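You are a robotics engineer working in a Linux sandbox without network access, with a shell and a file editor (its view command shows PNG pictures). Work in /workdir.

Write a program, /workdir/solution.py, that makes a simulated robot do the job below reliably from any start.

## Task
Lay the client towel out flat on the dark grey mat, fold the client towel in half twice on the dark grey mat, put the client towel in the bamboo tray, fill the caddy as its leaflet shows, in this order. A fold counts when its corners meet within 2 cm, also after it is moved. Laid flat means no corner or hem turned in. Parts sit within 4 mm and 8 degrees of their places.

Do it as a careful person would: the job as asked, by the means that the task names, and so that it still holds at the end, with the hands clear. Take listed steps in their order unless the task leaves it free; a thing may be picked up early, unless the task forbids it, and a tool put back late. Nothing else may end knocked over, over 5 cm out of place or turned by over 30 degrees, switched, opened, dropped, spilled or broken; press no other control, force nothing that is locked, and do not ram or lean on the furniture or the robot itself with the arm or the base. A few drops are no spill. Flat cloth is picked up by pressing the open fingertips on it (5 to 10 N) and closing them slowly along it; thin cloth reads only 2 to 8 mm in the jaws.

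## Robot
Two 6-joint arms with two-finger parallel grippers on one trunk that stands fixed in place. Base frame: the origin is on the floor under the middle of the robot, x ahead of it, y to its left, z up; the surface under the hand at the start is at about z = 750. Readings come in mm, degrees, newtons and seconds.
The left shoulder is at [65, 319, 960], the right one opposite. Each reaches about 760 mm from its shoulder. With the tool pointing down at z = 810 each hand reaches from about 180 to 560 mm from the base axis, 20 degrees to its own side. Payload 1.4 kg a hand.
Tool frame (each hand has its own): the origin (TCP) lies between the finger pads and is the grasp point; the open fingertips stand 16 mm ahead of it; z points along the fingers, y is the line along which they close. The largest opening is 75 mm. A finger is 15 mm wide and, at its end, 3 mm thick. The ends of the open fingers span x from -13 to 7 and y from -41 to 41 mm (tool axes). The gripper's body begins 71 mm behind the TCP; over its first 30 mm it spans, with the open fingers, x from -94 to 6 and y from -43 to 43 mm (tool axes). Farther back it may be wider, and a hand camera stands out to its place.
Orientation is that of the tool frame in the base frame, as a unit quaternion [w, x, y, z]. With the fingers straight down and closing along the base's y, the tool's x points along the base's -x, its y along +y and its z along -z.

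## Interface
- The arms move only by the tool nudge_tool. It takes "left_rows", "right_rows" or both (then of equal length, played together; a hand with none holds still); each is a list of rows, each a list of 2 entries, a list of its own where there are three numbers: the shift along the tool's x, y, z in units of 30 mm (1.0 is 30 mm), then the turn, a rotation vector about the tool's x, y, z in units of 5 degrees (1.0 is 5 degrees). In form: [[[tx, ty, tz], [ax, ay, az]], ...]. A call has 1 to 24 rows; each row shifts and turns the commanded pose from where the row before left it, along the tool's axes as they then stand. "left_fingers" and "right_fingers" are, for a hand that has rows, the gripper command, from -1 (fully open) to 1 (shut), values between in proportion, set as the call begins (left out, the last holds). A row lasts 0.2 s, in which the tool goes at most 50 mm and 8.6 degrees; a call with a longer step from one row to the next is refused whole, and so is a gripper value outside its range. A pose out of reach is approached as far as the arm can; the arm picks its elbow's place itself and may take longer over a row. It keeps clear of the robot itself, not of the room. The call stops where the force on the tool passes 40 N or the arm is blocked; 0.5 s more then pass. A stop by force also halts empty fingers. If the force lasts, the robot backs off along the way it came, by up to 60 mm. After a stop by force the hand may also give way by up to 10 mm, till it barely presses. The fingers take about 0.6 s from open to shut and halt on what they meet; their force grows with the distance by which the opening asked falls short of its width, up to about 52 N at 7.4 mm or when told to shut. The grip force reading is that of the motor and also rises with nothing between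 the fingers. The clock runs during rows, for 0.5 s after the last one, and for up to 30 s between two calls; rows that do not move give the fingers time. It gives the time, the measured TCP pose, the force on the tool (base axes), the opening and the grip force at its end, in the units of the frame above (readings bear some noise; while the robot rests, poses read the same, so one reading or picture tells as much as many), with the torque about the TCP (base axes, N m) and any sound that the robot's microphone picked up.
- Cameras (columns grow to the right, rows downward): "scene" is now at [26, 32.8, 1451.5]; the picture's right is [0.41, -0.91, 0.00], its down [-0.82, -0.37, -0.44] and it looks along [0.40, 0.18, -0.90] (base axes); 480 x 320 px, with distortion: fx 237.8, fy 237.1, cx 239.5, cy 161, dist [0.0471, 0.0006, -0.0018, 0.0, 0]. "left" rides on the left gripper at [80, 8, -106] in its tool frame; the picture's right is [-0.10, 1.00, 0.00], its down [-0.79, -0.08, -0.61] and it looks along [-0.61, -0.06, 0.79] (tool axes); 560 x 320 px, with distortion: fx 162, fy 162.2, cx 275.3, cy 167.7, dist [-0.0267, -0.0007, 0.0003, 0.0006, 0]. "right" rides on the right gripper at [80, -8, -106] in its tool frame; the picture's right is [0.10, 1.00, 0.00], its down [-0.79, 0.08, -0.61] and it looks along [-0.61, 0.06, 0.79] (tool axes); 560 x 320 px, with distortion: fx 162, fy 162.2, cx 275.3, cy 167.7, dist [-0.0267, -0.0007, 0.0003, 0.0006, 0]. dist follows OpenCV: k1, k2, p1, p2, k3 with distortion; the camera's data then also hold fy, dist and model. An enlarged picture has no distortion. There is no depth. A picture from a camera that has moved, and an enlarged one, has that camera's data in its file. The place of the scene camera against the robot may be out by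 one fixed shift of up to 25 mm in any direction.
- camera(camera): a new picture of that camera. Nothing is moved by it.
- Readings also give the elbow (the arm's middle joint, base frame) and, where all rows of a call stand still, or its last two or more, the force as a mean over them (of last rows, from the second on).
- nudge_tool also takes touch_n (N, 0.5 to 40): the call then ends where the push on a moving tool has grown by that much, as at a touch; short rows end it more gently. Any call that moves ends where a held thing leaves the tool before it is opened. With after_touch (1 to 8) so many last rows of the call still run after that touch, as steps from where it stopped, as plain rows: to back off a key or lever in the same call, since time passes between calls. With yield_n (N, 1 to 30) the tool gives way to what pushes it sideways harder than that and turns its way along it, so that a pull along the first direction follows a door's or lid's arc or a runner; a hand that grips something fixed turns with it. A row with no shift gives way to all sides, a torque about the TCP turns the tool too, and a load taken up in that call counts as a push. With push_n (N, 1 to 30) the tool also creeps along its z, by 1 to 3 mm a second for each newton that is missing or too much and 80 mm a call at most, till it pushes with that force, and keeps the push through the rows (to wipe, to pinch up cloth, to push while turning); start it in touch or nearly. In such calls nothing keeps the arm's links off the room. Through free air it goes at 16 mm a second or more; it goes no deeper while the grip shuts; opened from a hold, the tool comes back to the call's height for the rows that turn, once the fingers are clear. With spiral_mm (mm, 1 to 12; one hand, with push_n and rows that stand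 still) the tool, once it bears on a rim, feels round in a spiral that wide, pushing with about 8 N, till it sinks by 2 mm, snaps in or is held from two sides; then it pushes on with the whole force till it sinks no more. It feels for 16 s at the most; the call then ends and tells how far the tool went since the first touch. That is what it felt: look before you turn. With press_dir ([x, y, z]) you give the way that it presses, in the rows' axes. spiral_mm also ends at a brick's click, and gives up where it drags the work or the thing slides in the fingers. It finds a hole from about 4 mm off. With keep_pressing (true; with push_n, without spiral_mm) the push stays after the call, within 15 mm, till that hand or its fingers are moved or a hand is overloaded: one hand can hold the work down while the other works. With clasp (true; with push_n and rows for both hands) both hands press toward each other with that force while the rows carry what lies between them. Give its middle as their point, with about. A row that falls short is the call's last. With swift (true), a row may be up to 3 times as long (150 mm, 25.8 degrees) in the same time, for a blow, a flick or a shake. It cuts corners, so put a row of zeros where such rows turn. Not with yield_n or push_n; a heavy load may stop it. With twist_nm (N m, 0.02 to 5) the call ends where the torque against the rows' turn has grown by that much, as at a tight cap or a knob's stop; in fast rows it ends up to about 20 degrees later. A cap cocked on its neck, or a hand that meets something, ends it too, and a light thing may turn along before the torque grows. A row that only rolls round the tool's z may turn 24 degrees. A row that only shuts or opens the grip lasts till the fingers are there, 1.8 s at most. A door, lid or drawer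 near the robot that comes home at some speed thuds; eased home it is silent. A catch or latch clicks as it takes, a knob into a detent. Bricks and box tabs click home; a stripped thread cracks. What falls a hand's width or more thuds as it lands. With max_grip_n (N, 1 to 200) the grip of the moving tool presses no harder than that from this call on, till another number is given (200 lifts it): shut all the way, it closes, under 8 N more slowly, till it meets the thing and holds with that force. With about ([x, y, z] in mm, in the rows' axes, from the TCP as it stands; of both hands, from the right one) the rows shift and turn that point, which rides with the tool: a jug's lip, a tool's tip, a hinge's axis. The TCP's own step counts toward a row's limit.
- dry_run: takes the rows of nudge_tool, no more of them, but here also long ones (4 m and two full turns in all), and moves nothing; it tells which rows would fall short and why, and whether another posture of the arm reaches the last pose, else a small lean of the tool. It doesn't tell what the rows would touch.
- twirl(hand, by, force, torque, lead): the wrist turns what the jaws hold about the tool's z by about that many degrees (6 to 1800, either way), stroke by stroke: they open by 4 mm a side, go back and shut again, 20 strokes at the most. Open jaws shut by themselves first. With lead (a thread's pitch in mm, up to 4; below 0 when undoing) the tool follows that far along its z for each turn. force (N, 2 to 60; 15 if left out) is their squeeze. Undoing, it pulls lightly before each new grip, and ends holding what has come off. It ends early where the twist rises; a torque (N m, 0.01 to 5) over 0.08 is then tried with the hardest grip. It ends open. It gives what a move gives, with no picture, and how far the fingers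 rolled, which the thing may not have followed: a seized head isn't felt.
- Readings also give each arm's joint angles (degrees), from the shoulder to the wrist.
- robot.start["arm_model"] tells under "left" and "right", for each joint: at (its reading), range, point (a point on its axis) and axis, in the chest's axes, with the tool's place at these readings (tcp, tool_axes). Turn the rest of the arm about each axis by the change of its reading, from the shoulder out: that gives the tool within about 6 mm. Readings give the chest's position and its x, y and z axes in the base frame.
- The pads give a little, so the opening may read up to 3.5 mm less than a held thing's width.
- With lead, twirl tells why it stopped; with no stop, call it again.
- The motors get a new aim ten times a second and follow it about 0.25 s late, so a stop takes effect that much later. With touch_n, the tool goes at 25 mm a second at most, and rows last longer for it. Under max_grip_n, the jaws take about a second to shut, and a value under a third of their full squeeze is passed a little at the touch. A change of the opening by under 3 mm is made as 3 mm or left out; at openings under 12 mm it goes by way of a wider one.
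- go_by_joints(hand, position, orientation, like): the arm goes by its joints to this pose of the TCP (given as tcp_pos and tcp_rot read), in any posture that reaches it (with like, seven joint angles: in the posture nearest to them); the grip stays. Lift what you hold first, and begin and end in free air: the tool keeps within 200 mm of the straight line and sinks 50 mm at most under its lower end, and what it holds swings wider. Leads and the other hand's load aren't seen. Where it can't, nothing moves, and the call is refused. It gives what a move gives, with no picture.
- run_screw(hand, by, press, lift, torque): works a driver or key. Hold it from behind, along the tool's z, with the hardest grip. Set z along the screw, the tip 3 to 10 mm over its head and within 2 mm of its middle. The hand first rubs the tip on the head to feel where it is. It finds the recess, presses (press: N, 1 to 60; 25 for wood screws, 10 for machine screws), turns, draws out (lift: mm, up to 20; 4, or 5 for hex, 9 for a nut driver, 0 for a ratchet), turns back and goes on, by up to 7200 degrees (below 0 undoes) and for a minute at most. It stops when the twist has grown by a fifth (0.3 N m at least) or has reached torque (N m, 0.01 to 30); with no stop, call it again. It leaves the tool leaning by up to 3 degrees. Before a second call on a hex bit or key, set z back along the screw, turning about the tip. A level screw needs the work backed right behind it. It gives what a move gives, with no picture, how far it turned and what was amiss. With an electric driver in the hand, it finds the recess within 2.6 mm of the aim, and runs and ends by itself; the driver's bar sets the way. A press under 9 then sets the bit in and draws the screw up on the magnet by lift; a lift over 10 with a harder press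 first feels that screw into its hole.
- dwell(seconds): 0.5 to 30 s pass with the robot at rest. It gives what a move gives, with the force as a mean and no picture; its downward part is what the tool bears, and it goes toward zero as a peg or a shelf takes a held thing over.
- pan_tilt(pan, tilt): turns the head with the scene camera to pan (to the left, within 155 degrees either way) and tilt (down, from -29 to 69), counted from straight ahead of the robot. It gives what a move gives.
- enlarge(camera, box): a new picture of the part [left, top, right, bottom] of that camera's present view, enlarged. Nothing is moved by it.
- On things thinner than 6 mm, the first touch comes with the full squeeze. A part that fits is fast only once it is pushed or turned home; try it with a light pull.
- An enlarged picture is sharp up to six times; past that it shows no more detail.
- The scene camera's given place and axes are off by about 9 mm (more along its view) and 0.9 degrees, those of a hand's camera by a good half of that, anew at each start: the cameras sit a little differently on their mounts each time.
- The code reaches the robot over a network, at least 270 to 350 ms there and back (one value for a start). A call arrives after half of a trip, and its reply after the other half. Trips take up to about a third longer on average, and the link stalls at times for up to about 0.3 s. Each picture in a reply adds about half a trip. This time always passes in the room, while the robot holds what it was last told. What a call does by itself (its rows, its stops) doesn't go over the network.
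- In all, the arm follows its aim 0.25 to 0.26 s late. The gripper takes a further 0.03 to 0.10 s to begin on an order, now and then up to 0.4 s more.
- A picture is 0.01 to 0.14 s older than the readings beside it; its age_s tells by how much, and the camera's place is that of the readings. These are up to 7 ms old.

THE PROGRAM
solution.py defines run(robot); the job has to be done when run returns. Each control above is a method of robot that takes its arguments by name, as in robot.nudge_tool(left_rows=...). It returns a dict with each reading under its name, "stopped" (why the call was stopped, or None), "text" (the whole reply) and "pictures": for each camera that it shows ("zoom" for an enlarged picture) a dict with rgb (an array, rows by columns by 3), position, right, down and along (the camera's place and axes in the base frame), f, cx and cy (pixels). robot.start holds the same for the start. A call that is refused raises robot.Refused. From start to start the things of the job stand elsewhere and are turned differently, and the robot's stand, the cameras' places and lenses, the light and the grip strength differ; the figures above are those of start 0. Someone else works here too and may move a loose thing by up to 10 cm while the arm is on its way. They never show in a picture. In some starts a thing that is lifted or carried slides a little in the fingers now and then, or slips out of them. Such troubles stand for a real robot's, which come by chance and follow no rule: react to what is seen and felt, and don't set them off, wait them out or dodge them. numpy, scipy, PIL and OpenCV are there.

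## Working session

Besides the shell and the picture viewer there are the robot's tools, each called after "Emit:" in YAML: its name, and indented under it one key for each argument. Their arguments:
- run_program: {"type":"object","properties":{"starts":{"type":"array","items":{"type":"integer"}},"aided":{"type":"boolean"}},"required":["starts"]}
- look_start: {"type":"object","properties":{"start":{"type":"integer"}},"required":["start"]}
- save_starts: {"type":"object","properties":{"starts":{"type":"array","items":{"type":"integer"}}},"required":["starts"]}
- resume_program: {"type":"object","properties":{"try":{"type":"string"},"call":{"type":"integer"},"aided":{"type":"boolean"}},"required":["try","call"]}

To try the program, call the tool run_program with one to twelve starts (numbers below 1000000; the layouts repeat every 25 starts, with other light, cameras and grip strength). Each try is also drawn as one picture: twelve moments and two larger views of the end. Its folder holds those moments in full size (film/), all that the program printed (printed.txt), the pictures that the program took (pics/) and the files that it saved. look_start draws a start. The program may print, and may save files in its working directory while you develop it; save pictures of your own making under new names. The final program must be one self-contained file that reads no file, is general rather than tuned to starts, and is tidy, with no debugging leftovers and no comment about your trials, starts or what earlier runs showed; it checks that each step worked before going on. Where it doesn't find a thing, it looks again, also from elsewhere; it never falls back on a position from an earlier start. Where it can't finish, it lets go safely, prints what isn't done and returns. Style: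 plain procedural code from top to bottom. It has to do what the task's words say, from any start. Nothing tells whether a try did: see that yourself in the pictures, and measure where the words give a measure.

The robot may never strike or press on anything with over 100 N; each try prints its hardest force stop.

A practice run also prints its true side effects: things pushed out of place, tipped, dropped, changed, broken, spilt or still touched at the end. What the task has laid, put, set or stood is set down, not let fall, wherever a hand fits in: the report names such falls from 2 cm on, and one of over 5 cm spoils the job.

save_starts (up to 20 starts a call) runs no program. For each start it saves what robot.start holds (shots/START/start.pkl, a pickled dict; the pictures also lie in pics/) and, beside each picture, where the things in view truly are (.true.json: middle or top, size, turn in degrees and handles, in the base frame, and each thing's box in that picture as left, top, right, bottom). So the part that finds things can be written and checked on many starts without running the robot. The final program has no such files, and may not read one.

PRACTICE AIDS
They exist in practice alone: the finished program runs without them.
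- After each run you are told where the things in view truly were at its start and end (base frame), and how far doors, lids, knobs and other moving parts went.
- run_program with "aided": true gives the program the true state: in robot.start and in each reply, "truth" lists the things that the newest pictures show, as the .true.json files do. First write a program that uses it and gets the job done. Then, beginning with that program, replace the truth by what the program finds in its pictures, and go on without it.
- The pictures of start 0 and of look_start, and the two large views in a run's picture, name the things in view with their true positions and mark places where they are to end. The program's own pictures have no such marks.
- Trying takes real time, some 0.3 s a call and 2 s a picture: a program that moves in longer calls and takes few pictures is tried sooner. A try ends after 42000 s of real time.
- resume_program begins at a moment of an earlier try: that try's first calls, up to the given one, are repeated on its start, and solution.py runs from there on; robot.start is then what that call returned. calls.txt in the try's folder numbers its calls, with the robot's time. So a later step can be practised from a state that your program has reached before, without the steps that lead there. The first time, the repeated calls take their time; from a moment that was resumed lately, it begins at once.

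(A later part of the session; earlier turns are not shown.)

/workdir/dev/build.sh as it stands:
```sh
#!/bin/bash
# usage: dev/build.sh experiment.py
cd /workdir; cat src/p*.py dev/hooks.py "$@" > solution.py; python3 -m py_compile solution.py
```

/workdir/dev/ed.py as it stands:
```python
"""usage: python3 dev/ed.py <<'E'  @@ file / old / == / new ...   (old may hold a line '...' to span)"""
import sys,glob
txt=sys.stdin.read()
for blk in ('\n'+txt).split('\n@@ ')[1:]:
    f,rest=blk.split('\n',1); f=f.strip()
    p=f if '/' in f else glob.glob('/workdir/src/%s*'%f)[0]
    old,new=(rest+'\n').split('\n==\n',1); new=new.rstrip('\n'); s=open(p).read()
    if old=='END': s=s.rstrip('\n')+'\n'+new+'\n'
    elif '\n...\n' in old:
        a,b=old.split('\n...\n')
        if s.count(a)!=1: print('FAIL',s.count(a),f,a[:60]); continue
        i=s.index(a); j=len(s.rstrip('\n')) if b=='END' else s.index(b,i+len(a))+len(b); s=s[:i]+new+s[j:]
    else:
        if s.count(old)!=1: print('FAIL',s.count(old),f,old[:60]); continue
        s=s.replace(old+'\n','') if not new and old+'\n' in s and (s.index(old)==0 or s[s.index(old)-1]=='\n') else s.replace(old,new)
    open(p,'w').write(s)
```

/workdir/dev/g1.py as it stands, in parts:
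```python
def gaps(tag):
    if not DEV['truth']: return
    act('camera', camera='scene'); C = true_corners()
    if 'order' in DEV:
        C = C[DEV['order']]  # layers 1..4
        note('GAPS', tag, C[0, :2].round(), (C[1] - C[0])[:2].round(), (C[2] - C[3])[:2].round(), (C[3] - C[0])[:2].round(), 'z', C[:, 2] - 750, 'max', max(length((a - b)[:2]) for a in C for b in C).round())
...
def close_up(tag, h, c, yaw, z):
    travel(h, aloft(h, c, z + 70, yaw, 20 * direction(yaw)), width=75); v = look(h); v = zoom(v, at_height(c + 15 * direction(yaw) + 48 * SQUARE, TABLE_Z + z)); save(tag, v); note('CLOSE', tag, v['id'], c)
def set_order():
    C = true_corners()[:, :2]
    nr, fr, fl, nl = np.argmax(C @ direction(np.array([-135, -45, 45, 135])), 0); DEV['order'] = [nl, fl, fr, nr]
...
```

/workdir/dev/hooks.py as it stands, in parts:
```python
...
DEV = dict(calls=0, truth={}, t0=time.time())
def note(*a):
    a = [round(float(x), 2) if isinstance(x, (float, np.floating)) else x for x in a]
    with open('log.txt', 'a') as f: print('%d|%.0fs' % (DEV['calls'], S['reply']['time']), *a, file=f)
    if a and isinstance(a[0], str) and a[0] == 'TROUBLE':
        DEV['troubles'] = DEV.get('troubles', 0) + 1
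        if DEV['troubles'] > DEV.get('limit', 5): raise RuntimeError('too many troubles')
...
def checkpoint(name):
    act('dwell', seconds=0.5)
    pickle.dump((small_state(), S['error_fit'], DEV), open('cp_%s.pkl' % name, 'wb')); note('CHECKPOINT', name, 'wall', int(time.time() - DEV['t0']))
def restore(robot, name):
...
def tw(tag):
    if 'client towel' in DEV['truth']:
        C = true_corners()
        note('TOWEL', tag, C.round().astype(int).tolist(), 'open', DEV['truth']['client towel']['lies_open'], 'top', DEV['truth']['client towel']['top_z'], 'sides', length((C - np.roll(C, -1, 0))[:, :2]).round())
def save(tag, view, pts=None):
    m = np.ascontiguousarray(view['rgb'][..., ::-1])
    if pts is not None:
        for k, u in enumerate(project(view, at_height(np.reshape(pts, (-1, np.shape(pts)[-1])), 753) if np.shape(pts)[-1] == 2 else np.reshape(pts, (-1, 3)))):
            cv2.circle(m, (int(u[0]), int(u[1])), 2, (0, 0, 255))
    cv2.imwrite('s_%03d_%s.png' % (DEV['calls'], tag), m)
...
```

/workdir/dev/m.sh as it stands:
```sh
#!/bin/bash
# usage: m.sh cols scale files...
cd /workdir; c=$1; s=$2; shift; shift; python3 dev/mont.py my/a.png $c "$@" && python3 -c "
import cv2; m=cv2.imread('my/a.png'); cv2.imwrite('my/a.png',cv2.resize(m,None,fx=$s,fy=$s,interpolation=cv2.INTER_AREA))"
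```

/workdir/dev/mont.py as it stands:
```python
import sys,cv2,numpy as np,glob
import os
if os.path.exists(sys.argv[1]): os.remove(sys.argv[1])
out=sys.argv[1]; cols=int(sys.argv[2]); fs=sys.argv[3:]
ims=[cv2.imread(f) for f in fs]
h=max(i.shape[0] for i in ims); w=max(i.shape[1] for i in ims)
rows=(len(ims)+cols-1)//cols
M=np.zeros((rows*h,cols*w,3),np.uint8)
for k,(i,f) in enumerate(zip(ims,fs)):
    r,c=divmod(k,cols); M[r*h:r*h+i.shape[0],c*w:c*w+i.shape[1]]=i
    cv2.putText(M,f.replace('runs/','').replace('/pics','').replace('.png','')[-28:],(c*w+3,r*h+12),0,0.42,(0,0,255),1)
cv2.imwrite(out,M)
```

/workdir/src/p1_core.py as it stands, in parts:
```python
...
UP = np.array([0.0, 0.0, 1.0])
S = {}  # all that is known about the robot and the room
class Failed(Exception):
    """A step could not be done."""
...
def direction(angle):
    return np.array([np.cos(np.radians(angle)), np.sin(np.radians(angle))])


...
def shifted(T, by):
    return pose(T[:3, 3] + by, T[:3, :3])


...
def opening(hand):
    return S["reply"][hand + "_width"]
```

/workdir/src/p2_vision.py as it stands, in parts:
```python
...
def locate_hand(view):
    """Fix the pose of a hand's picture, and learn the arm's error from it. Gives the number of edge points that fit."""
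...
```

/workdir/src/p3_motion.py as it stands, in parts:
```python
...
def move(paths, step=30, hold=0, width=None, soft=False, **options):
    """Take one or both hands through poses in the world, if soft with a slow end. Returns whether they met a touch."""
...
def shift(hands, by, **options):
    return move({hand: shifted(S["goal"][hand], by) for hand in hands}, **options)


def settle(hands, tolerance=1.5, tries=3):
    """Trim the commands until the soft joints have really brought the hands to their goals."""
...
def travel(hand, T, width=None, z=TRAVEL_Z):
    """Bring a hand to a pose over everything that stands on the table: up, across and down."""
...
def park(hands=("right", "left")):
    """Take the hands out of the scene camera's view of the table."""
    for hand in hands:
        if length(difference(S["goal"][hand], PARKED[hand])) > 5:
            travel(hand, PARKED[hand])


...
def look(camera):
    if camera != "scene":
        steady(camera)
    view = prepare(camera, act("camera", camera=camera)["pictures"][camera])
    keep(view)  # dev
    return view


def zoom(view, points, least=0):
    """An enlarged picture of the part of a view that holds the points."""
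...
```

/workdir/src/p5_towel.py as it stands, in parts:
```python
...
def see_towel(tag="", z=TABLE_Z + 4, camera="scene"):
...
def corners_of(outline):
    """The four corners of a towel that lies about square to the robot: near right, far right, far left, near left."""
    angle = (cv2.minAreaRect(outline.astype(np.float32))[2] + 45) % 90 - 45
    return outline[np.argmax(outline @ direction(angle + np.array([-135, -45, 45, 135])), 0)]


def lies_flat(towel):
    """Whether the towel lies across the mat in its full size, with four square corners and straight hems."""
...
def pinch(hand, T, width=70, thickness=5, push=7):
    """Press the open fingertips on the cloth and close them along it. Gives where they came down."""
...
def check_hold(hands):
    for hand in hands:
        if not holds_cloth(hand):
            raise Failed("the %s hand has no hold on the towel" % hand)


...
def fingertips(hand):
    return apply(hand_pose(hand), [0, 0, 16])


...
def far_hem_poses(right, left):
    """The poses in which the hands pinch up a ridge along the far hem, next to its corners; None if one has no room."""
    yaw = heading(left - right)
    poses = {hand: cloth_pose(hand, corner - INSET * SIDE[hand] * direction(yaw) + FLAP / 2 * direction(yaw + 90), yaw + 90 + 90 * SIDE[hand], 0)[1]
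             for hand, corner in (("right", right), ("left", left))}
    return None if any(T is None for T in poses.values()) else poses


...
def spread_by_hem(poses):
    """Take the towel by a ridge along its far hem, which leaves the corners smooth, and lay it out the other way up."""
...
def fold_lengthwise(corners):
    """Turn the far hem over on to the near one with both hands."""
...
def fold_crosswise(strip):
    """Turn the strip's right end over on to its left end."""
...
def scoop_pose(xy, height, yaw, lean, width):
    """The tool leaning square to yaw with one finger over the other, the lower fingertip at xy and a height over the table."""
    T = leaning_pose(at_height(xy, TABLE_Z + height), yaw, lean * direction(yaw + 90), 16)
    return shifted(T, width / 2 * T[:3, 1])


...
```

```bash
cd /workdir && cat src/p1_core.py src/p3_motion.py src/p4_grip.py src/p9_main.py
```

```text
"""Spread and fold the client towel, lay it in the tray, then fill the manicure caddy.

Lengths are in mm, angles in degrees, poses are 4 x 4 matrices. The "world" frame is the base frame as fixed by
the mat in the scene camera. The arms' readings differ from it; that difference is learnt from the hand cameras.
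"""
from itertools import chain, combinations

import cv2
import numpy as np
from scipy.ndimage import gaussian_filter1d, maximum_filter1d, minimum_filter1d
from scipy.optimize import least_squares
from scipy.spatial.transform import Rotation

TABLE_Z = 750.0
BOARD_Z = 758.0
TRAY_Z = 763.5  # where its rounded rim shows as an edge
CADDY_Z = 782.0
HOLE_Z = 764.0
TRAVEL_Z = 900.0
CARRY_Z = 935.0
MAT_SIZE = (390, 470)
TRAY_SIZE = (270, 220)
BOARD_SIZE = (320, 200)
CADDY_SIZE = (184, 98)
HOLE_RADIUS = 15.4
HOLES = np.array([[-69, 24], [-23, 24], [23, 24], [69, 24], [-50, -24], [0, -24], [50, -24]], float)

SIDE = {"left": 1, "right": -1}
JOINT_RANGE = np.array([[-148, 173], [-88, 118], [2, 175], [-88, 88], [2, 178], [-118, 118]], float)
UPPER_ARM, FOREARM, WRIST_LINK = 264.0, 252.3, 74.1
FINGER = ((16, -8, 3), (-15, -30, 9), (-42, -52, 18), (-71, -94, 30))  # along the tool: z, rear edge x, thickness
GRIPPER_BODY = np.array([[x, y, z] for x, z, half in ((-94, -71, 45), (6, -71, 45), (-120, -155, 40), (103, -101, 19)) for y in (-half, half)])
UP = np.array([0.0, 0.0, 1.0])

S = {}  # all that is known about the robot and the room


class Failed(Exception):
    """A step could not be done."""


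# ---------------------------------------------------------------- geometry

def unit(v):
    v = np.asarray(v, float)
    return v / (np.linalg.norm(v, axis=-1, keepdims=True) + 1e-12)


def length(v):
    return np.linalg.norm(v, axis=-1)


def heading(v):
    return np.degrees(np.arctan2(v[1], v[0]))


def direction(angle):
    return np.array([np.cos(np.radians(angle)), np.sin(np.radians(angle))])


def wrap(angle):
    return (angle + 180) % 360 - 180


def at_height(xy, z):
    xy = np.asarray(xy, float)[..., :2]
    return np.concatenate([xy, np.full(xy.shape[:-1] + (1,), float(z))], -1)


def turn(vector):
    return cv2.Rodrigues(np.radians(np.asarray(vector, float)))[0]


def turn_vector(R):
    return Rotation.from_matrix(R).as_rotvec(degrees=True)


def pose(position, R=None):
    T = np.eye(4)
    T[:3, 3] = position
    if R is not None:
        T[:3, :3] = R
    return T


def flat_pose(place, z):
    return pose([place[0], place[1], z], turn([0, 0, place[2]]))


def tool_pose(position, yaw, pitch=0.0, roll=0.0):
    """Fingers down and the camera facing along yaw; pitch swings the fingertips forward."""
    return pose(position, turn([0, 0, yaw]) @ np.diag([-1.0, 1, -1]) @ turn([0, -pitch, 0]) @ turn([roll, 0, 0]))


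def apply(T, points):
    return np.asarray(points, float) @ T[:3, :3].T + T[:3, 3]


def shifted(T, by):
    return pose(T[:3, 3] + by, T[:3, :3])


def offset(T, change):
    """T shifted by change[:3] and turned about its own origin by change[3:], both in the base's axes."""
    return pose(T[:3, 3] + change[:3], turn(change[3:6]) @ T[:3, :3])


def difference(A, B):
    """The change that takes A to B."""
    return np.r_[B[:3, 3] - A[:3, 3], turn_vector(B[:3, :3] @ A[:3, :3].T)]


# ---------------------------------------------------------------- the arms and the errors of their readings

def solve_arm(hand, T):
    """Joint angles for a tool pose, the room left to their limits (negative: out of reach) and the links' frames."""
    side, R = SIDE[hand], T[:3, :3]
    foot = np.array([60.0, 300 * side, 960])
    wrist = T[:3, 3] - R @ [44.3, 0, 166.3]
    out = unit((wrist - foot) * [1, 1, 0])
    across = np.array([-out[1], out[0], 0])
    link = unit(R[:, 2] - across * (R[:, 2] @ across))
    link_angle = np.arctan2(link @ out, link[2]) % (2 * np.pi)
    level = out * link[2] - UP * (link @ out)
    shoulder, knuckle = foot + 20 * out, wrist - WRIST_LINK * link
    span = length(knuckle - shoulder)
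    bend = np.arccos(np.clip((span ** 2 - UPPER_ARM ** 2 - FOREARM ** 2) / (2 * UPPER_ARM * FOREARM), -1, 1))
    lean = (np.arctan2((knuckle - shoulder) @ out, (knuckle - shoulder)[2])
            - np.arctan2(FOREARM * np.sin(bend), UPPER_ARM + FOREARM * np.cos(bend)))
    swing = np.arccos(np.clip(-side * R[:, 2] @ across, -1, 1))
    spin = side * np.arctan2(level @ R[:, 1], level @ R[:, 0])
    joints = np.degrees([-side * np.arctan2(out[1], out[0]), lean, bend, link_angle - lean - bend, swing, spin])
    joints += [0, 0, 13.76, -13.76, 0, 0]
    room = min((joints - JOINT_RANGE[:, 0]).min(), (JOINT_RANGE[:, 1] - joints).min(), UPPER_ARM + FOREARM - span)
    elbow = shoulder + UPPER_ARM * (out * np.sin(lean) + UP * np.cos(lean))
    frames = [(foot, np.array([[1.0, 0, 0], [0, 0, -1], [0, 1, 0]]))]
    for origin, angle in ((shoulder, 0), (elbow, lean), (knuckle, lean + bend)):
        frames.append((origin, np.c_[out, across, UP] @ turn([0, np.degrees(angle), 0])))
    frames += [(wrist, np.c_[link, level, across]), (wrist, R[:, [1, 2, 0]])]
    return joints, room, frames


def error_terms(hand, T):
    """How a typical flaw of each link would displace the tool at the read pose T (each joint turns about y)."""
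    joints, _, frames = solve_arm(hand, T)
    blocks = []
    for (origin, R), shift, tilt, zero in zip(frames, (20, 3, 3, 3, 2, 2), (1, .5, .5, .5, .5, .8), (2, 1.5, 1.5, 3, 2, 2)):
        axes = R * [tilt, zero, tilt]
        lever = np.radians(np.cross(axes.T, T[:3, 3] - origin).T)
        blocks.append(np.block([[R * shift, lever], [np.zeros((3, 3)), axes]]))
    return joints, np.hstack(blocks)


def error_covariance(a, b):
    nearness = np.exp(-0.5 * np.sum(((a[0] - b[0]) / [30, 30, 40, 40, 40, 90]) ** 2))
    play = np.array([.6, .6, .4, .12, .12, .15]) * (a is b)
    return a[1] @ b[1].T + np.diag(nearness * np.array([2, 2, 2, .25, .25, .25]) ** 2 + play ** 2)


def learn_error(hand, T, weights, values):
    """Add a sighting: at the read pose T, weights @ error = values, with noise of unit size."""
    seen = S["sightings"][hand]
    seen.append((error_terms(hand, T), weights, values))
    K = np.block([[wa @ error_covariance(a, b) @ wb.T for b, wb, _ in seen] for a, wa, _ in seen])
    S["error_fit"][hand] = np.linalg.inv(K + np.eye(len(K))), np.concatenate([v for _, _, v in seen])


def expected_error(hand, T):
    """Mean and covariance of the change from the read pose T to the pose in the world."""
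    here, seen = error_terms(hand, T), S["sightings"][hand]
    if not seen:
        return np.zeros(6), error_covariance(here, here)
    inverse, values = S["error_fit"][hand]
    k = np.hstack([error_covariance(here, there) @ weights.T for there, weights, _ in seen])
    gain = k @ inverse
    return gain @ values, error_covariance(here, here) - gain @ k.T


def to_world(hand, T):
    return offset(T, expected_error(hand, T)[0])


def to_reading(hand, T):
    guess = offset(T, -expected_error(hand, T)[0])
    return offset(T, -expected_error(hand, guess)[0])


def read_pose(hand):
    w, x, y, z = S["reply"][hand + "_tcp_rot"]
    return pose(S["reply"][hand + "_tcp_pos"], Rotation.from_quat([x, y, z, w]).as_matrix())


def hand_pose(hand):
    return to_world(hand, read_pose(hand))


def opening(hand):
    return S["reply"][hand + "_width"]


# ---------------------------------------------------------------- moving the arms

def act(control, **arguments):
    try:
        reply = getattr(S["robot"], control)(**arguments)
    except S["robot"].Refused as refusal:
        raise Failed("a call was refused: %s" % refusal)
    if "left_tcp_pos" in reply:
        S["reply"] = reply
    record(control, arguments, reply)  # dev
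    return reply


def outward(hand, position):
    """The heading from an arm's foot to a position."""
    return heading(np.asarray(position)[:2] - [60, 300 * SIDE[hand]])


def leaning_pose(point, yaw, lean=(0, 0), ahead=0.0):
    """The tool turned to yaw, its fingertips swung towards the vector lean; point lies ahead of the TCP."""
    R = turn([lean[1], -lean[0], 0]) @ tool_pose(UP, yaw)[:3, :3]
    return pose(point - ahead * R[:, 2], R)


def yaw_and_lean(hand, T):
    """The reverse of leaning_pose, with the yaw counted as the wrist has to turn."""
    lean = unit(T[:2, 2]) * np.degrees(np.arccos(np.clip(-T[2, 2], -1, 1)))
    out = outward(hand, T[:3, 3])
    return np.r_[out + wrap(heading(-turn([-lean[1], lean[0], 0]) @ T[:3, 0]) - out), lean]


def blend(hand, A, B, share):
    angles = (1 - share) * yaw_and_lean(hand, A) + share * yaw_and_lean(hand, B)
    return leaning_pose((1 - share) * A[:3, 3] + share * B[:3, 3], angles[0], angles[1:])


def in_reach(hand, T, margin=3.0):
    return solve_arm(hand, to_reading(hand, T))[1] > margin


def lean_until(hand, T, good):
    """T, leaning outward about the fingertips as far as it takes to become good."""
    yaw, *lean = yaw_and_lean(hand, T)
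    tip = apply(T, [0, 0, 16])
    out = outward(hand, tip)
    for extra in range(85):
        T = leaning_pose(tip, np.clip(yaw, out - 125 + extra, out + 125 - extra), lean + extra * direction(out), 16)
        if good(T):
            return T
    raise Failed("the %s arm cannot reach that far" % hand)


def eased(hand, T):
    error = expected_error(hand, T)[0]
    return lean_until(hand, T, lambda P: solve_arm(hand, offset(P, -error))[1] > 3)


def plan_rows(ways, step, soft):
    """The commanded poses, row by row, that take the hands through their commanded poses together."""
    aims = {hand: [S["aim"][hand]] for hand in ways}
    for stations in zip(*ways.values()):
        legs = {hand: (aims[hand][-1], T) for hand, T in zip(ways, stations)}
        count = int(max(max(length(B[:3, 3] - A[:3, 3]) / step, length(yaw_and_lean(hand, B) - yaw_and_lean(hand, A)) / 5.5)
                        for hand, (A, B) in legs.items())) + 1
        for hand, (A, B) in legs.items():
            aims[hand] += [lean_until(hand, blend(hand, A, B, (k + 1) / count), lambda T: solve_arm(hand, T)[1] > -0.5)
                           for k in range(count)]
    while soft and max(length(poses[-1][:3, 3] - poses[-2][:3, 3]) for poses in aims.values()) > 0.8:
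        for hand, poses in aims.items():
            poses.insert(-1, blend(hand, poses[-2], poses[-1], 0.5))
    return aims


def move(paths, step=30, hold=0, width=None, soft=False, **options):
    """Take one or both hands through poses in the world, if soft with a slow end. Returns whether they met a touch."""
    paths = {hand: path if isinstance(path, list) else [path] for hand, path in paths.items()}
    if min(apply(T, GRIPPER_BODY)[:, 2].min() for path in paths.values() for T in path) < TABLE_Z + 3:
        raise Failed("the gripper's body would meet the table")
    ways = {hand: [offset(to_reading(hand, T), S["trim"][hand]) for T in path] for hand, path in paths.items()}
    aims = {hand: poses + poses[-1:] * hold for hand, poses in plan_rows(ways, step, soft).items()}
    for _ in range(12):
        arguments, played = dict(options), min(25, *map(len, aims.values())) - 1
        if played == 0:
            return False
        for hand, poses in aims.items():
            steps = [np.linalg.inv(A) @ B for A, B in zip(poses, poses[1:played + 1])]
            arguments[hand + "_rows"] = [[(D[:3, 3] / 30).tolist(), (turn_vector(D[:3, :3]) / 5).tolist()] for D in steps]
            if width is not None:
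                arguments[hand + "_fingers"] = float(1 - width / 37.5)
        reply = act("nudge_tool", **arguments)
        for hand, poses in aims.items():
            S["aim"][hand], S["goal"][hand] = poses[played], paths[hand][-1]
        if reply["stopped"] or "push_n" in options or "out of reach" in reply["text"]:
            reached = max([follow_stop(hand, poses[:played + 1], bool(reply["stopped"]) or "push_n" in options) for hand, poses in aims.items()])
            played = min(played, reached + 1) if "out of reach" in reply["text"] else played
        if reply["stopped"]:
            if "as much as was asked" not in reply["stopped"] and "spiral_mm" not in options:
                raise Failed("a move was stopped: " + reply["stopped"])
            return True
        aims = plan_rows({hand: poses[played + 1:] for hand, poses in aims.items()}, step + 5, False)
    raise Failed("an arm cannot follow its way")


def follow_stop(hand, aims, by_touch):
    """Work out where the commanded pose has ended up when a call did not simply play its rows. Gives the row it got to."""
    here = read_pose(hand)
    row, near = min(((k + round(share), blend(hand, aims[k], aims[k + 1], share)) for k in reversed(range(len(aims) - 1))
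                     for share in (1, .75, .5, .25, 0)), key=lambda option: length(difference(option[1], here)))
    S["aim"][hand] = shifted(near, by_touch * UP * (here[2, 3] - near[2, 3]))
    S["goal"][hand] = to_world(hand, offset(S["aim"][hand], -S["trim"][hand]))
    S["adrift"][hand] = True
    return row


def shift(hands, by, **options):
    return move({hand: shifted(S["goal"][hand], by) for hand in hands}, **options)


def settle(hands, tolerance=1.5, tries=3):
    """Trim the commands until the soft joints have really brought the hands to their goals."""
    for _ in range(tries):
        misses = {hand: difference(hand_pose(hand), S["goal"][hand]) for hand in hands}
        off = [hand for hand in hands if length(misses[hand][:3]) > tolerance or length(misses[hand][3:]) > 1.5 * tolerance]
        if not off:
            return
        for hand in off:
            S["trim"][hand] = np.clip(S["trim"][hand] + 0.9 * misses[hand], -TRIM_LIMIT, TRIM_LIMIT)
        shift(off, 0, hold=1)


def steady(hand):
    """Give a far stretched arm time to stop swinging."""
    for _ in range(3 if S["reply"][hand + "_joint angles"][3] < 72 else 0):
        before = read_pose(hand)
        act("dwell", seconds=0.5)
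        if length(difference(before, read_pose(hand))[:3]) < 0.4:
            return
        note("      swinging", difference(before, read_pose(hand))[:3], S["reply"][hand + "_joint angles"])  # dev


def come_down(hand, T, point, tolerance):
    """Bring a point of the tool exactly to its place. The same run-in is repeated, so that friction acts the same each time."""
    for gain in (1, 0.7, 0.5, 0):
        if S["goal"][hand][2, 3] < T[2, 3] + 8:
            move({hand: shifted(T, 12 * UP)}, step=7)
        move({hand: [shifted(T, z * UP) for z in (8, 4, 0)]}, step=14, soft=True)
        steady(hand)
        miss = apply(T, point) - apply(hand_pose(hand), point)
        note("   come", -miss, true_miss())  # dev
        if length(miss * [1, 1, 0.5]) < tolerance:
            return
        if length(miss) > 14:
            raise Failed("something is in the %s hand's way" % hand)
        S["trim"][hand] = np.clip(S["trim"][hand] + gain * difference(hand_pose(hand), T), -TRIM_LIMIT, TRIM_LIMIT)


def travel(hand, T, width=None, z=TRAVEL_Z):
    """Bring a hand to a pose over everything that stands on the table: up, across and down."""
    start = S["goal"][hand]
    S["trim"][hand] = np.zeros(6)
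    if start[2, 3] < z - 1:
        move({hand: raised(hand, start, z)})
    if S["adrift"][hand]:
        x, y, z, w = Rotation.from_matrix(S["aim"][hand][:3, :3]).as_quat()
        act("go_by_joints", hand=hand, position=S["aim"][hand][:3, 3].tolist(), orientation=[w, x, y, z],
            like=S["reply"][hand + "_joint angles"])
        S["adrift"][hand] = False
    start, above = S["goal"][hand], raised(hand, T, z)
    foot, path = np.array([60, 300 * SIDE[hand]]), []
    for share in np.linspace(0, 1, 2 + int(abs(outward(hand, above[:3, 3]) - outward(hand, start[:3, 3])) / 25))[1:]:
        angle, radius = ((1 - share) * a + share * b for a, b in ([outward(hand, P[:3, 3]) for P in (start, above)],
                                                                  [length(P[:2, 3] - foot) for P in (start, above)]))
        path.append(blend(hand, start, above, share))
        path[-1][:2, 3] = foot + radius * direction(angle)
    move({hand: [eased(hand, P) for P in path + [T]]}, step=42, width=width, soft=True)


def raised(hand, T, z):
    return eased(hand, shifted(T, UP * max(0, z - T[2, 3])))


def drawn_back(T, z):
    """T drawn back along the fingers to a height, so that the hand's camera has T's place in view."""
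    rise = max(0, z - T[2, 3])
    back = -T[:2, 2] * rise / max(-T[2, 2], 0.3)
    return shifted(T, at_height(unit(back) * min(length(back), 70), rise))


def park(hands=("right", "left")):
    """Take the hands out of the scene camera's view of the table."""
    for hand in hands:
        if length(difference(S["goal"][hand], PARKED[hand])) > 5:
            travel(hand, PARKED[hand])


TRIM_LIMIT = np.array([15, 15, 15, 3, 3, 3])
PARKED = {"left": tool_pose([60, 620, 980], 90), "right": tool_pose([290, -330, 980], 0)}


# ---------------------------------------------------------------- looking

def look(camera):
    if camera != "scene":
        steady(camera)
    view = prepare(camera, act("camera", camera=camera)["pictures"][camera])
    keep(view)  # dev
    return view


def zoom(view, points, least=0):
    """An enlarged picture of the part of a view that holds the points."""
    size = np.array(view["rgb"].shape[1::-1])
    pixels = np.clip(project(view, np.reshape(points, (-1, 3))), 0, size)
    half = size / 2 * np.clip(max((np.ptp(pixels, axis=0) / size).max(), least / size[0]), 1 / 6, 1)
    middle = np.clip((pixels.min(0) + pixels.max(0)) / 2, half, size - half)
    reply = act("enlarge", camera=view["camera"], box=[int(v) for v in np.r_[middle - half, middle + half]])
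    close = prepare(view["camera"], reply["pictures"]["zoom"])
    keep(close)  # dev
    return close


def box_around(name, margin):
    points, _, z = RIMS[name]
    return apply(flat_pose(S[name], z), at_height(SQUARE * (points[:, :2].max(0) + margin), 0))


SQUARE = np.array([[-1.0, -1], [1, -1], [1, 1], [-1, 1]])


def survey_table():
    """Find the mat, the tray and the caddy with the scene camera, and correct that camera by them."""
    park()
    for pan, tilt in ((32, 56), (24, 52), (40, 58), (30, 62)):
        act("pan_tilt", pan=pan, tilt=tilt)
        view, scores = look("scene"), []
        for name, yaws, cell, band in (("mat", range(-10, 11), 3, 8), ("tray", range(-90, 90, 3), 3, 6),
                                       ("caddy", range(-180, 180, 4), 2.5, 5)):
            S[name], score = search_flat(view, name, yaws, cell, band)
            scores.append(score)
        note("survey", S["mat"], S["tray"], S["caddy"], np.array(scores) * 100)  # dev
        if min(scores) > 0.2 and fit_scene_camera([zoom(view, box_around(name, 25)) for name in ("mat", "tray", "caddy")]):
            map_regions(prepare("scene", view))
            return
    raise Failed("the mat, the tray and the caddy were not all found")


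def find_again(view, name):
    """Follow the tray or the caddy to where it now stands, with the scene camera."""
    place, score = search_flat(view, name, S[name][2] + np.arange(-60, 61, 4), 2.5, 5)
    note("again", name, S[name], place, score)  # dev
    if score < 0.15:
        raise Failed("the %s is not in sight" % name)
    S[name] = place
    close = zoom(view, box_around(name, 25))
    S[name] = place + fit_edges([close], lambda change: (close["pose"], {name: place + change}),
                                np.diag([5.0, 5, 3]) ** 2, (9, 6, 4, 3))[0]


def calibrate_hand(hand, stations):
    """Take pictures from several poses over the mat to learn the camera's seat and the arm's errors."""
    views, changes = [], []
    for x, y, z, yaw, pitch in stations:
        travel(hand, tool_pose([x, y, z], yaw, pitch), width=75)
        views.append(look(hand))
        changes.append(fit_camera_mount(zoom(views[-1], hand_pose(hand)[:3, 3], least=170), opening(hand)))
    changes = np.array([change for change in changes if change is not None])
    if len(changes) == 0:
        raise Failed("the %s hand's fingertips do not show" % hand)
    agreeing = max((changes[length(changes - change) < 3] for change in changes), key=len)
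    S["mount"][hand] = offset(S["given_mount"][hand], np.median(agreeing, 0))
    views.sort(key=lambda view: -fit_hand(view)[0])
    if sum(locate_hand(view) for view in views) < 150:
        raise Failed("the %s hand could not be located" % hand)

# ---------------------------------------------------------------- room for the gripper

def gripper_points(width):
    """Points all over the fingers, the gripper's body, its camera and the wrist, in the tool's frame."""
    levels, backs, thicknesses = np.array(FINGER, float)[::-1].T
    points = [[x, sign * (width / 2 + y), z] for z in range(16, -72, -8) for sign in (1, -1)
              for x in np.linspace(7, np.interp(z, levels, backs), 3 + (16 - z) // 12) for y in (0, np.interp(z, levels, thicknesses))]
    points += [[x, y, z] for x in range(-94, 7, 20) for y in range(-45, 46, 18) for z in (-71, -100, -130)]
    points += [[x, y, z] for x, z in ((50, -120), (77, -108), (90, -101), (103, -116)) for y in (-19, 0, 19)]
    points += [[*(80 * direction(angle) - [44, 0]), z] for angle in range(0, 360, 20) for z in (-155, -225)]
    return np.array(points)


def obstacles(but=()):
    """All that a hand must not touch, apart from the table: boxes (pose, half sizes), cylinders (pose, radius and half height)."""
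    solids = [("stand", pose([S["stand"], 0, 800]), [168, 420, 93]),
              ("board", flat_pose(S["board"], BOARD_Z - 8), [BOARD_SIZE[0] / 2, BOARD_SIZE[1] / 2, 8]),
              ("caddy", flat_pose(S["caddy"], CADDY_Z - 16), [CADDY_SIZE[0] / 2, CADDY_SIZE[1] / 2, 16])]
    for side in np.array([[1, 0], [-1, 0], [0, 1], [0, -1]]):
        middle = at_height(side * TRAY_SIZE / 2 - 3 * side, 0)
        solids.append(("tray", flat_pose(S["tray"], TABLE_Z + 10) @ pose(middle), [*np.where(side, 3, np.divide(TRAY_SIZE, 2)), 10]))
    for name, T in S["parts"].items():
        heights, radii = PROFILES[PARTS[name][0]]
        for low, high, radius in ((0, heights[4], radii[:4].max()), (heights[4], heights[-1], radii[4:].max())):
            solids.append((name, T @ pose(UP * (low + high) / 2), [radius, (high - low) / 2]))
    if S["heap"] is not None:
        middle, size, angle = cv2.minAreaRect(S["heap"].astype(np.float32))
        solids.append(("towel", flat_pose([*middle, angle], TABLE_Z), [size[0] / 2 - 10, size[1] / 2 - 10, 60]))
    return [(T, half) for name, T, half in solids if name not in but]


def clearance(points, solids):
    """The least distance of the points from the solids, negative inside."""
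    least = np.inf
    for T, half in solids:
        local = (points - T[:3, 3]) @ T[:3, :3]
        gap = abs(local if len(half) == 3 else np.stack([length(local[..., :2]), local[..., 2]], -1)) - half
        least = np.minimum(least, (length(np.maximum(gap, 0)) + np.minimum(gap.max(-1), 0)).min(-1))
    return least

# ---------------------------------------------------------------- the job

def begin(robot):
    S.clear()
    S.update(robot=robot, reply=robot.start, white={}, scene_fix=np.eye(4), error_fit={}, parts={}, placed=set(), held=None, heap=None)
    for key in ("sightings", "given_mount", "mount", "aim", "goal", "trim", "adrift"):
        S[key] = {}
    for hand in SIDE:
        S["aim"][hand] = S["goal"][hand] = read_pose(hand)
        S["mount"][hand] = S["given_mount"][hand] = np.linalg.inv(read_pose(hand)) @ given_pose(robot.start["pictures"][hand])
        S["sightings"][hand], S["trim"][hand], S["adrift"][hand] = [], np.zeros(6), True


def get_bearings():
    survey_table()
    y = S["mat"][1]
    calibrate_hand("left", [(300, y + 50, 920, 0, 0), (380, y + 300, 930, 35, 0), (480, y, 900, 0, 15),
                            (380, y + 80, 900, -70, 0), (380, y - 80, 900, 60, 0)])
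    park()
    calibrate_hand("right", [(330, -400, 930, 0, 0), (300, -20, 920, 20, 0), (280, 110, 900, 20, 10), (330, 130, 900, 90, 25)])
    S["stand"] = np.mean([expected_error(hand, tool_pose([280, 200 * side, 800], 0))[0][0] for hand, side in SIDE.items()])
    park()
```

```bash
cd /workdir && cat runs/049_start0/log.txt | cut -c1-250 | tail -40; ls runs/049_start0
```

```text
251|585s restored /workdir/runs/042_start0/cp_flat1.pkl 0.3
253|585s TOWEL state [[245, 45, 754], [246, 438, 754], [544, 436, 754], [530, 41, 753]] open 0.99 top 762.0 sides [393. 298. 395. 285.]
253|585s SEEN 1.05 [([243, 46], 98), ([531, 42], 95), ([544, 438], 97), ([245, 439], 98)]
257|594s locate right [20.5  5.8 -4.2 -0.1 -0.5  5. ] [ 2.2  0.5  1.2  0.2 -0.1 -0.3] [162] 1
262|607s pinch right [508.4  55.9 764.5] [88.   0.9 25. ] [ 0.1 -0.3  5.5] [-0.1 -0.7  4.2] shut [3.1 3.4 3.8] w 3.9
265|617s locate left [17.4  8.3 -0.9 -2.4  1.3  0.2] [-0.   0.   1.6  0.   0.1  0.1] [72] 1
272|635s pinch left [520.8 418.8 766. ] [-92.   0.   0.] [-2.  -0.4  7. ] [-1.7 -0.   4.8] shut [1.  1.4 5.1] w 6.6
275|642s TOWEL sheet [[572, 36, 760], [579, 432, 753], [584, 434, 1011], [584, 47, 1017]] open 0.14 top 1029.0 sides [396.   5. 387.  16.]
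293|678s TOWEL state [[530, 23, 753], [550, 419, 753], [257, 425, 754], [243, 35, 769]] open 1.0 top 769.0 sides [397. 293. 390. 287.]
293|678s SEEN 1.05 [([244, 35], 100), ([532, 26], 102), ([550, 420], 97), ([257, 425], 97)]
293|678s FLAT? [244.2  35.3 531.2  25.4 550.2 420.4 256.8 425.1] [287.2 395.4 293.4 390.1] [True, True, True, True] 8.09 -1.42
297|688s locate right [22.9  6.6 -3.1  0.  -0.1  4.9] [-0.6  0.6  0.6  0.1 -0.2 -0. ] [183] 1
302|703s pinch right [508.9  41.  765. ] [87.2  1.  20. ] [-0.9 -1.6  6. ] [-0.5 -0.9  3.5] shut [1.5 2.2 4. ] w 1.6
305|713s locate left [17.3  8.8  0.4 -2.2  1.5  0.2] [ 0.4 -0.2  0.  -0.1  0.   0.1] [68] 0
310|729s pinch left [526.3 401.5 766. ] [-92.8   0.    0. ] [-0.3  0.   7.5] [-0.8  0.1  4.6] shut [0.2 1.2 5.2] w 5.5
311|731s STOP stopped in row 4 (right hand): the held thing left the tool; the commanded pose is now the measured one
311|731s oses(c[1], c[2])); park(); t = see_towel('state'); lies_flat(t)
                                  ~~~~~~~~~~~~~^^^^^^^^^^^^^^^^^^^^^^^^^^^
  File "solution.py", line 1132, in spread_by_hem
    lay_out(lasts, 250, 292)
    ~~~~~~~^^^^^^^^^^^^^^^^^
  File "solution.py", line 1048, in lay_out
    move(paths, step=22, hold=5)
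    ~~~~^^^^^^^^^^^^^^^^^^^^^^^^
  File "solution.py", line 644, in move
    raise Failed("a move was stopped: " + reply["stopped"])
<run_path>.Failed: a move was stopped: stopped in row 4 (right hand): the held thing left the tool; the commanded pose is now the measured one

calls.txt
film
film.png
log.txt
pics
printed.txt
s_253_state.png
s_275_sheet.png
s_282_opright.png
s_283_opleft.png
s_293_state.png
solution.py
v
```

```bash
cd /workdir && python3 dev/ed.py <<'E'
@@ p5
FLAP = 46.0  # how much of an edge is pinched up to turn it over: so little springs open again by itself
==
FLAP = 25.0  # how far from an edge a ridge is pinched up to turn it over: so narrow a flap springs open again
@@ p5
+ FLAP / 2 * direction(yaw + 90), yaw
==
+ FLAP * direction(yaw + 90), yaw
@@ p5
def take_edge(poses, width=FLAP - 2):
    spots = {}
    for hand, T in poses.items():
        spots[hand] = pinch(hand, T, width)
        check_hold([hand])
==
def take_edge(poses, width=42):
    spots = {}
    for hand, T in poses.items():
        spots[hand] = pinch(hand, T, width)
        if opening(hand) < 2.3:
            raise Failed("the %s hand pinched up no ridge" % hand)
@@ p5
(half + 1), FLAP / 2])
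==
(half + 1), 21])
@@ p5
[64, edge + FLAP / 2], 0, yaw)}, FLAP + 5)
==
[64, edge + FLAP - 2], 0, yaw)}, 51)
@@ p5
edge - along - FLAP / 2]}
==
edge - along - 23]}
@@ p5
    end = S["tray"][:2] - [0, 72]
==
    end = S["tray"][:2] - [0, 87]
@@ p5
scoop_pose(end - [0, 30], z, 0, 35, 50) for z in (14, 60)
==
scoop_pose(end - [0, 27], z, 0, 35, 50) for z in (16, 60)
E
cat > dev/r.py <<'E'
def run(robot):
    restore(robot, 'flat1'); DEV['stop'] = 1000; DEV['films'] = 1
    try:
        t = see_towel('state')
        c = corners_of(t['outline']); spread_by_hem(far_hem_poses(c[1], c[2])); park(); t = see_towel('state'); lies_flat(t)
        close_up('k0', 'right', corners_of(t['outline'])[0], 60, 7); park()
        set_order(); checkpoint('flat5'); fold_lengthwise(corners_of(t['outline'])); park(); t = see_towel('fold1', 755); gaps('fold1'); checkpoint('strip5')
        fold_crosswise(t); park(); t = see_towel('fold2', 762); gaps('fold2')
    except Exception:
        note(traceback.format_exc()[-600:])
E
dev/build.sh dev/g1.py dev/r.py
```

```text
(no output)
```

Emit:
resume_program:
  try: "042_start0"
  call: 251
  aided: true

```text
start 0: the program ran to its end; ended at 713 s after 58 calls; force stops 0; side effects: towel tray was pushed out of place; client towel is still touched; picture: runs/050_start0/film.png
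truly, at the start (base frame, mm): client towel middle [377.0, 177.0, 774.0], its own corners [[275.0, 150.0, 753.0], [400.0, 201.0, 753.0], [509.0, 234.0, 753.0], [272.0, 138.0, 753.0]], 22% lying open; dark grey mat top [380.0, 250.0, 750.0], turned -90.0 degrees; bamboo tray top [395.0, -98.0, 754.0], turned -110.0 degrees; manicure caddy middle [445.0, 593.0, 770.0], turned -92.0 degrees; base coat bottle middle [262.0, 658.0, 797.0], turned 111.0 degrees; cherry polish bottle middle [396.0, 388.0, 789.0], turned 161.0 degrees; top coat bottle middle [210.0, 575.0, 797.0], turned -2.0 degrees; nail prep bottle middle [337.0, 662.0, 797.0], turned -92.0 degrees; small oil bottle middle [247.0, 441.0, 764.0], turned 179.0 degrees; hand cream tube middle [203.0, 621.0, 800.0], turned 87.0 degrees; nail dusting brush middle [205.0, 758.0, 765.0], turned -3.0 degrees; bamboo tray middle [395.0, -98.0, 760.0], turned -110.0 degrees; caddy board middle [345.0, 596.0, 754.0], turned -92.0 degrees
truly, at the end (base frame, mm): client towel middle [370.0, 219.0, 753.0], its own corners [[485.0, 21.0, 752.0], [517.0, 413.0, 753.0], [221.0, 416.0, 756.0], [232.0, 21.0, 765.0]], 98% lying open; dark grey mat top [380.0, 250.0, 750.0], turned -90.0 degrees; manicure caddy middle [445.0, 593.0, 770.0], turned -92.0 degrees; base coat bottle middle [262.0, 658.0, 797.0], turned 111.0 degrees; cherry polish bottle middle [301.0, 751.0, 789.0], turned -158.0 degrees; top coat bottle middle [210.0, 575.0, 797.0], turned -2.0 degrees; nail prep bottle middle [337.0, 662.0, 797.0], turned -92.0 degrees; small oil bottle middle [300.0, 560.0, 797.0], turned 2.0 degrees; hand cream tube middle [203.0, 621.0, 800.0], turned 87.0 degrees; nail dusting brush middle [205.0, 758.0, 765.0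], turned -3.0 degrees; bamboo tray middle [375.0, -243.0, 760.0], turned -2.0 degrees; caddy board middle [345.0, 596.0, 754.0], turned -92.0 degrees
```

```bash
cd /workdir; grep -v locate runs/050_start0/log.txt | cut -c1-220 | tail -40; ls runs/050_start0
```

```text
251|585s restored /workdir/runs/042_start0/cp_flat1.pkl 0.3
253|585s TOWEL state [[245, 45, 754], [246, 438, 754], [544, 436, 754], [530, 41, 753]] open 0.99 top 762.0 sides [393. 298. 395. 285.]
253|585s SEEN 1.05 [([243, 46], 98), ([531, 42], 95), ([544, 438], 97), ([245, 439], 98)]
256|594s       swinging [-0.3  0.3 -0.3] [37.1, 63.0, 0.0, 36.0, 63.4, 72.3, -42.5]
263|608s pinch right [506.4  56.  764.5] [88.   0.9 25. ] [1.9 1.3 7.4] [1.4 0.8 3.7] shut [4.2 5.  4.3] w 4.3
273|636s pinch left [518.8 418.9 766. ] [-92.   0.   0.] [-1.4 -0.2  6.7] [-1.8  0.3  5. ] shut [0.7 1.8 5. ] w 5.1
276|643s TOWEL sheet [[570, 38, 766], [599, 432, 773], [589, 433, 1014], [590, 57, 1009]] open 0.12 top 1030.0 sides [395.  10. 376.  28.]
294|679s TOWEL state [[524, 30, 753], [533, 426, 753], [240, 425, 757], [235, 36, 767]] open 1.0 top 767.0 sides [396. 293. 389. 289.]
294|679s SEEN 1.05 [([235, 36], 99), ([524, 30], 101), ([532, 427], 99), ([240, 426], 98)]
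294|679s FLAT? [235.1  36.3 525.1  30.5 532.9 426.7 239.8 425.9] [290.  396.3 293.1 389.6] [True, True, True, True] 9.34 -6.46
297|686s CLOSE k0 297 [235.1  36.3]
300|693s CHECKPOINT flat5 wall 237
309|712s pinch right [500.4  45.5 765. ] [88.9  0.4 20. ] [0.8 0.7 5.7] [0.4 0.8 4.1] shut [1.5 2.9 4.5] w 2.0
309|712s Traceback (most recent call last):
  File "solution.py", line 1970, in run
    set_order(); checkpoint('flat5'); fold_lengthwise(corners_of(t['outline'])); park(); t = see_towel('fold1', 755); gaps('fold1'); checkpoint('strip5')
                                      ~~~~~~~~~~~~~~~^^^^^^^^^^^^^^^^^^^^^^^^^^
  File "solution.py", line 1203, in fold_lengthwise
    spots = take_edge(poses)
  File "solution.py", line 1123, in take_edge
    raise Failed("the %s hand pinched up no ridge" % hand)
<run_path>.Failed: the right hand pinched up no ridge

calls.txt
cp_flat5.pkl
film
film.png
log.txt
pics
printed.txt
s_253_state.png
s_276_sheet.png
s_283_opright.png
s_284_opleft.png
s_294_state.png
s_297_k0.png
solution.py
v
```

```bash
cd /workdir && ls runs/050_start0/pics | tail -12; ls runs/050_start0/film; R=/workdir/runs/050_start0; dev/m.sh 2 0.8 $R/s_294_state.png $R/s_297_k0.png $R/s_283_opright.png $R/s_284_opleft.png
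```

```text
326_left.json
326_left.png
336_scene.json
336_scene.png
337_zoom.json
337_zoom.png
339_right.json
339_right.png
340_zoom.json
340_zoom.png
347_right.json
347_right.png
00_583s.png
01_585s.png
02_585s.png
03_618s.png
04_618s.png
05_644s.png
06_644s.png
07_679s.png
08_679s.png
09_680s.png
10_680s.png
11_713s.png
```

View /workdir/my/a.png

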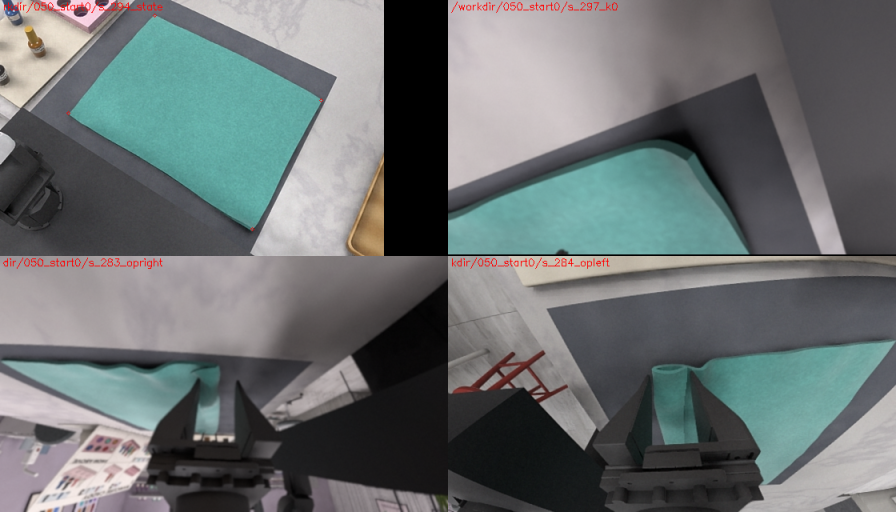

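```bash
cd /workdir && tail -8 runs/050_start0/calls.txt | cut -c1-260; cat > dev/r.py <<'E'
def run(robot):
    restore(robot, 'flat5'); DEV['stop'] = 1000
    try:
        t = see_towel('state'); c = corners_of(t['outline'])
        T = far_hem_poses(c[1], c[2])['right']; hand = 'right'
        def z(tag):
            v = look(hand); save(tag, zoom(v, fingertips(hand), least=170)); tw(tag); note(fingertips(hand), opening(hand))
        travel(hand, shifted(T, 90 * UP), width=75)
        locate_hand(look(hand))
        move({hand: shifted(T, 22 * UP)}, width=42, soft=True)
        settle([hand], 2); z('a')
        move({hand: shifted(T, -12 * UP)}, step=4, touch_n=6)
        down = (-T[2, :3]).tolist()
        shift([hand], 0, hold=3, push_n=7, press_dir=down, keep_pressing=True); z('b')
        shift([hand], 0, hold=7, width=0, push_n=7, press_dir=down, max_grip_n=200); z('c')
    except Exception:
        note(traceback.format_exc()[-600:])
E
dev/build.sh dev/g1.py dev/r.py
```

```text
302 699.4 s nudge_tool
303 700.8 s dwell
304 701.1 s camera
305 703.7 s nudge_tool
306 705.0 s nudge_tool
307 707.3 s nudge_tool
308 709.0 s nudge_tool
309 712.5 s nudge_tool
```

Emit:
resume_program:
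  try: "050_start0"
  call: 300
  aided: true

```text
start 0: the program ran to its end; ended at 725 s after 20 calls; force stops 0; side effects: towel tray was pushed out of place; client towel is still touched; picture: runs/051_start0/film.png
truly, at the start (base frame, mm): client towel middle [377.0, 177.0, 774.0], its own corners [[275.0, 150.0, 753.0], [400.0, 201.0, 753.0], [509.0, 234.0, 753.0], [272.0, 138.0, 753.0]], 22% lying open; dark grey mat top [380.0, 250.0, 750.0], turned -90.0 degrees; bamboo tray top [395.0, -98.0, 754.0], turned -110.0 degrees; manicure caddy middle [445.0, 593.0, 770.0], turned -92.0 degrees; base coat bottle middle [262.0, 658.0, 797.0], turned 111.0 degrees; cherry polish bottle middle [396.0, 388.0, 789.0], turned 161.0 degrees; top coat bottle middle [210.0, 575.0, 797.0], turned -2.0 degrees; nail prep bottle middle [337.0, 662.0, 797.0], turned -92.0 degrees; small oil bottle middle [247.0, 441.0, 764.0], turned 179.0 degrees; hand cream tube middle [203.0, 621.0, 800.0], turned 87.0 degrees; nail dusting brush middle [205.0, 758.0, 765.0], turned -3.0 degrees; bamboo tray middle [395.0, -98.0, 760.0], turned -110.0 degrees; caddy board middle [345.0, 596.0, 754.0], turned -92.0 degrees
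truly, at the end (base frame, mm): client towel middle [369.0, 220.0, 753.0], its own corners [[487.0, 26.0, 752.0], [514.0, 417.0, 753.0], [221.0, 416.0, 757.0], [230.0, 21.0, 765.0]], 99% lying open; dark grey mat top [380.0, 250.0, 750.0], turned -90.0 degrees; manicure caddy middle [445.0, 593.0, 770.0], turned -92.0 degrees; base coat bottle middle [262.0, 658.0, 797.0], turned 111.0 degrees; cherry polish bottle middle [301.0, 751.0, 789.0], turned -158.0 degrees; top coat bottle middle [210.0, 575.0, 797.0], turned -2.0 degrees; nail prep bottle middle [337.0, 662.0, 797.0], turned -92.0 degrees; small oil bottle middle [300.0, 560.0, 797.0], turned 2.0 degrees; hand cream tube middle [203.0, 621.0, 800.0], turned 87.0 degrees; nail dusting brush middle [205.0, 758.0, 765.0], turned -3.0 degrees; bamboo tray middle [375.0, -243.0, 760.0], turned -2.0 degrees; caddy board middle [345.0, 596.0, 754.0], turned -92.0 degrees
```

```bash
cd /workdir; grep -v locate runs/051_start0/log.txt | cut -c1-220 | tail -40; R=/workdir/runs/051_start0; dev/m.sh 2 0.8 $R/s_*_[abc].png
```

```text
300|693s restored /workdir/runs/050_start0/cp_flat5.pkl 0.3
302|693s TOWEL state [[524, 30, 753], [533, 426, 753], [240, 425, 757], [235, 36, 767]] open 1.0 top 767.0 sides [396. 293. 389. 289.]
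302|693s SEEN 1.05 [([235, 36], 99), ([525, 31], 102), ([533, 427], 97), ([240, 426], 97)]
311|708s TOWEL a [[524, 30, 753], [533, 426, 753], [240, 425, 757], [235, 36, 767]] open 1.0 top 767.0 sides [396. 293. 389. 289.]
311|708s [500.9  50.9 773.4] 41.7
316|714s TOWEL b [[525, 31, 753], [533, 426, 753], [240, 425, 757], [235, 36, 767]] open 1.0 top 767.0 sides [395. 293. 389. 290.]
316|714s [502.8  52.8 754.5] 41.7
320|724s TOWEL c [[506, 35, 752], [533, 426, 753], [240, 425, 757], [249, 30, 765]] open 0.99 top 765.0 sides [392. 293. 395. 257.]
320|724s [502.7  54.8 754.2] 4.7
```

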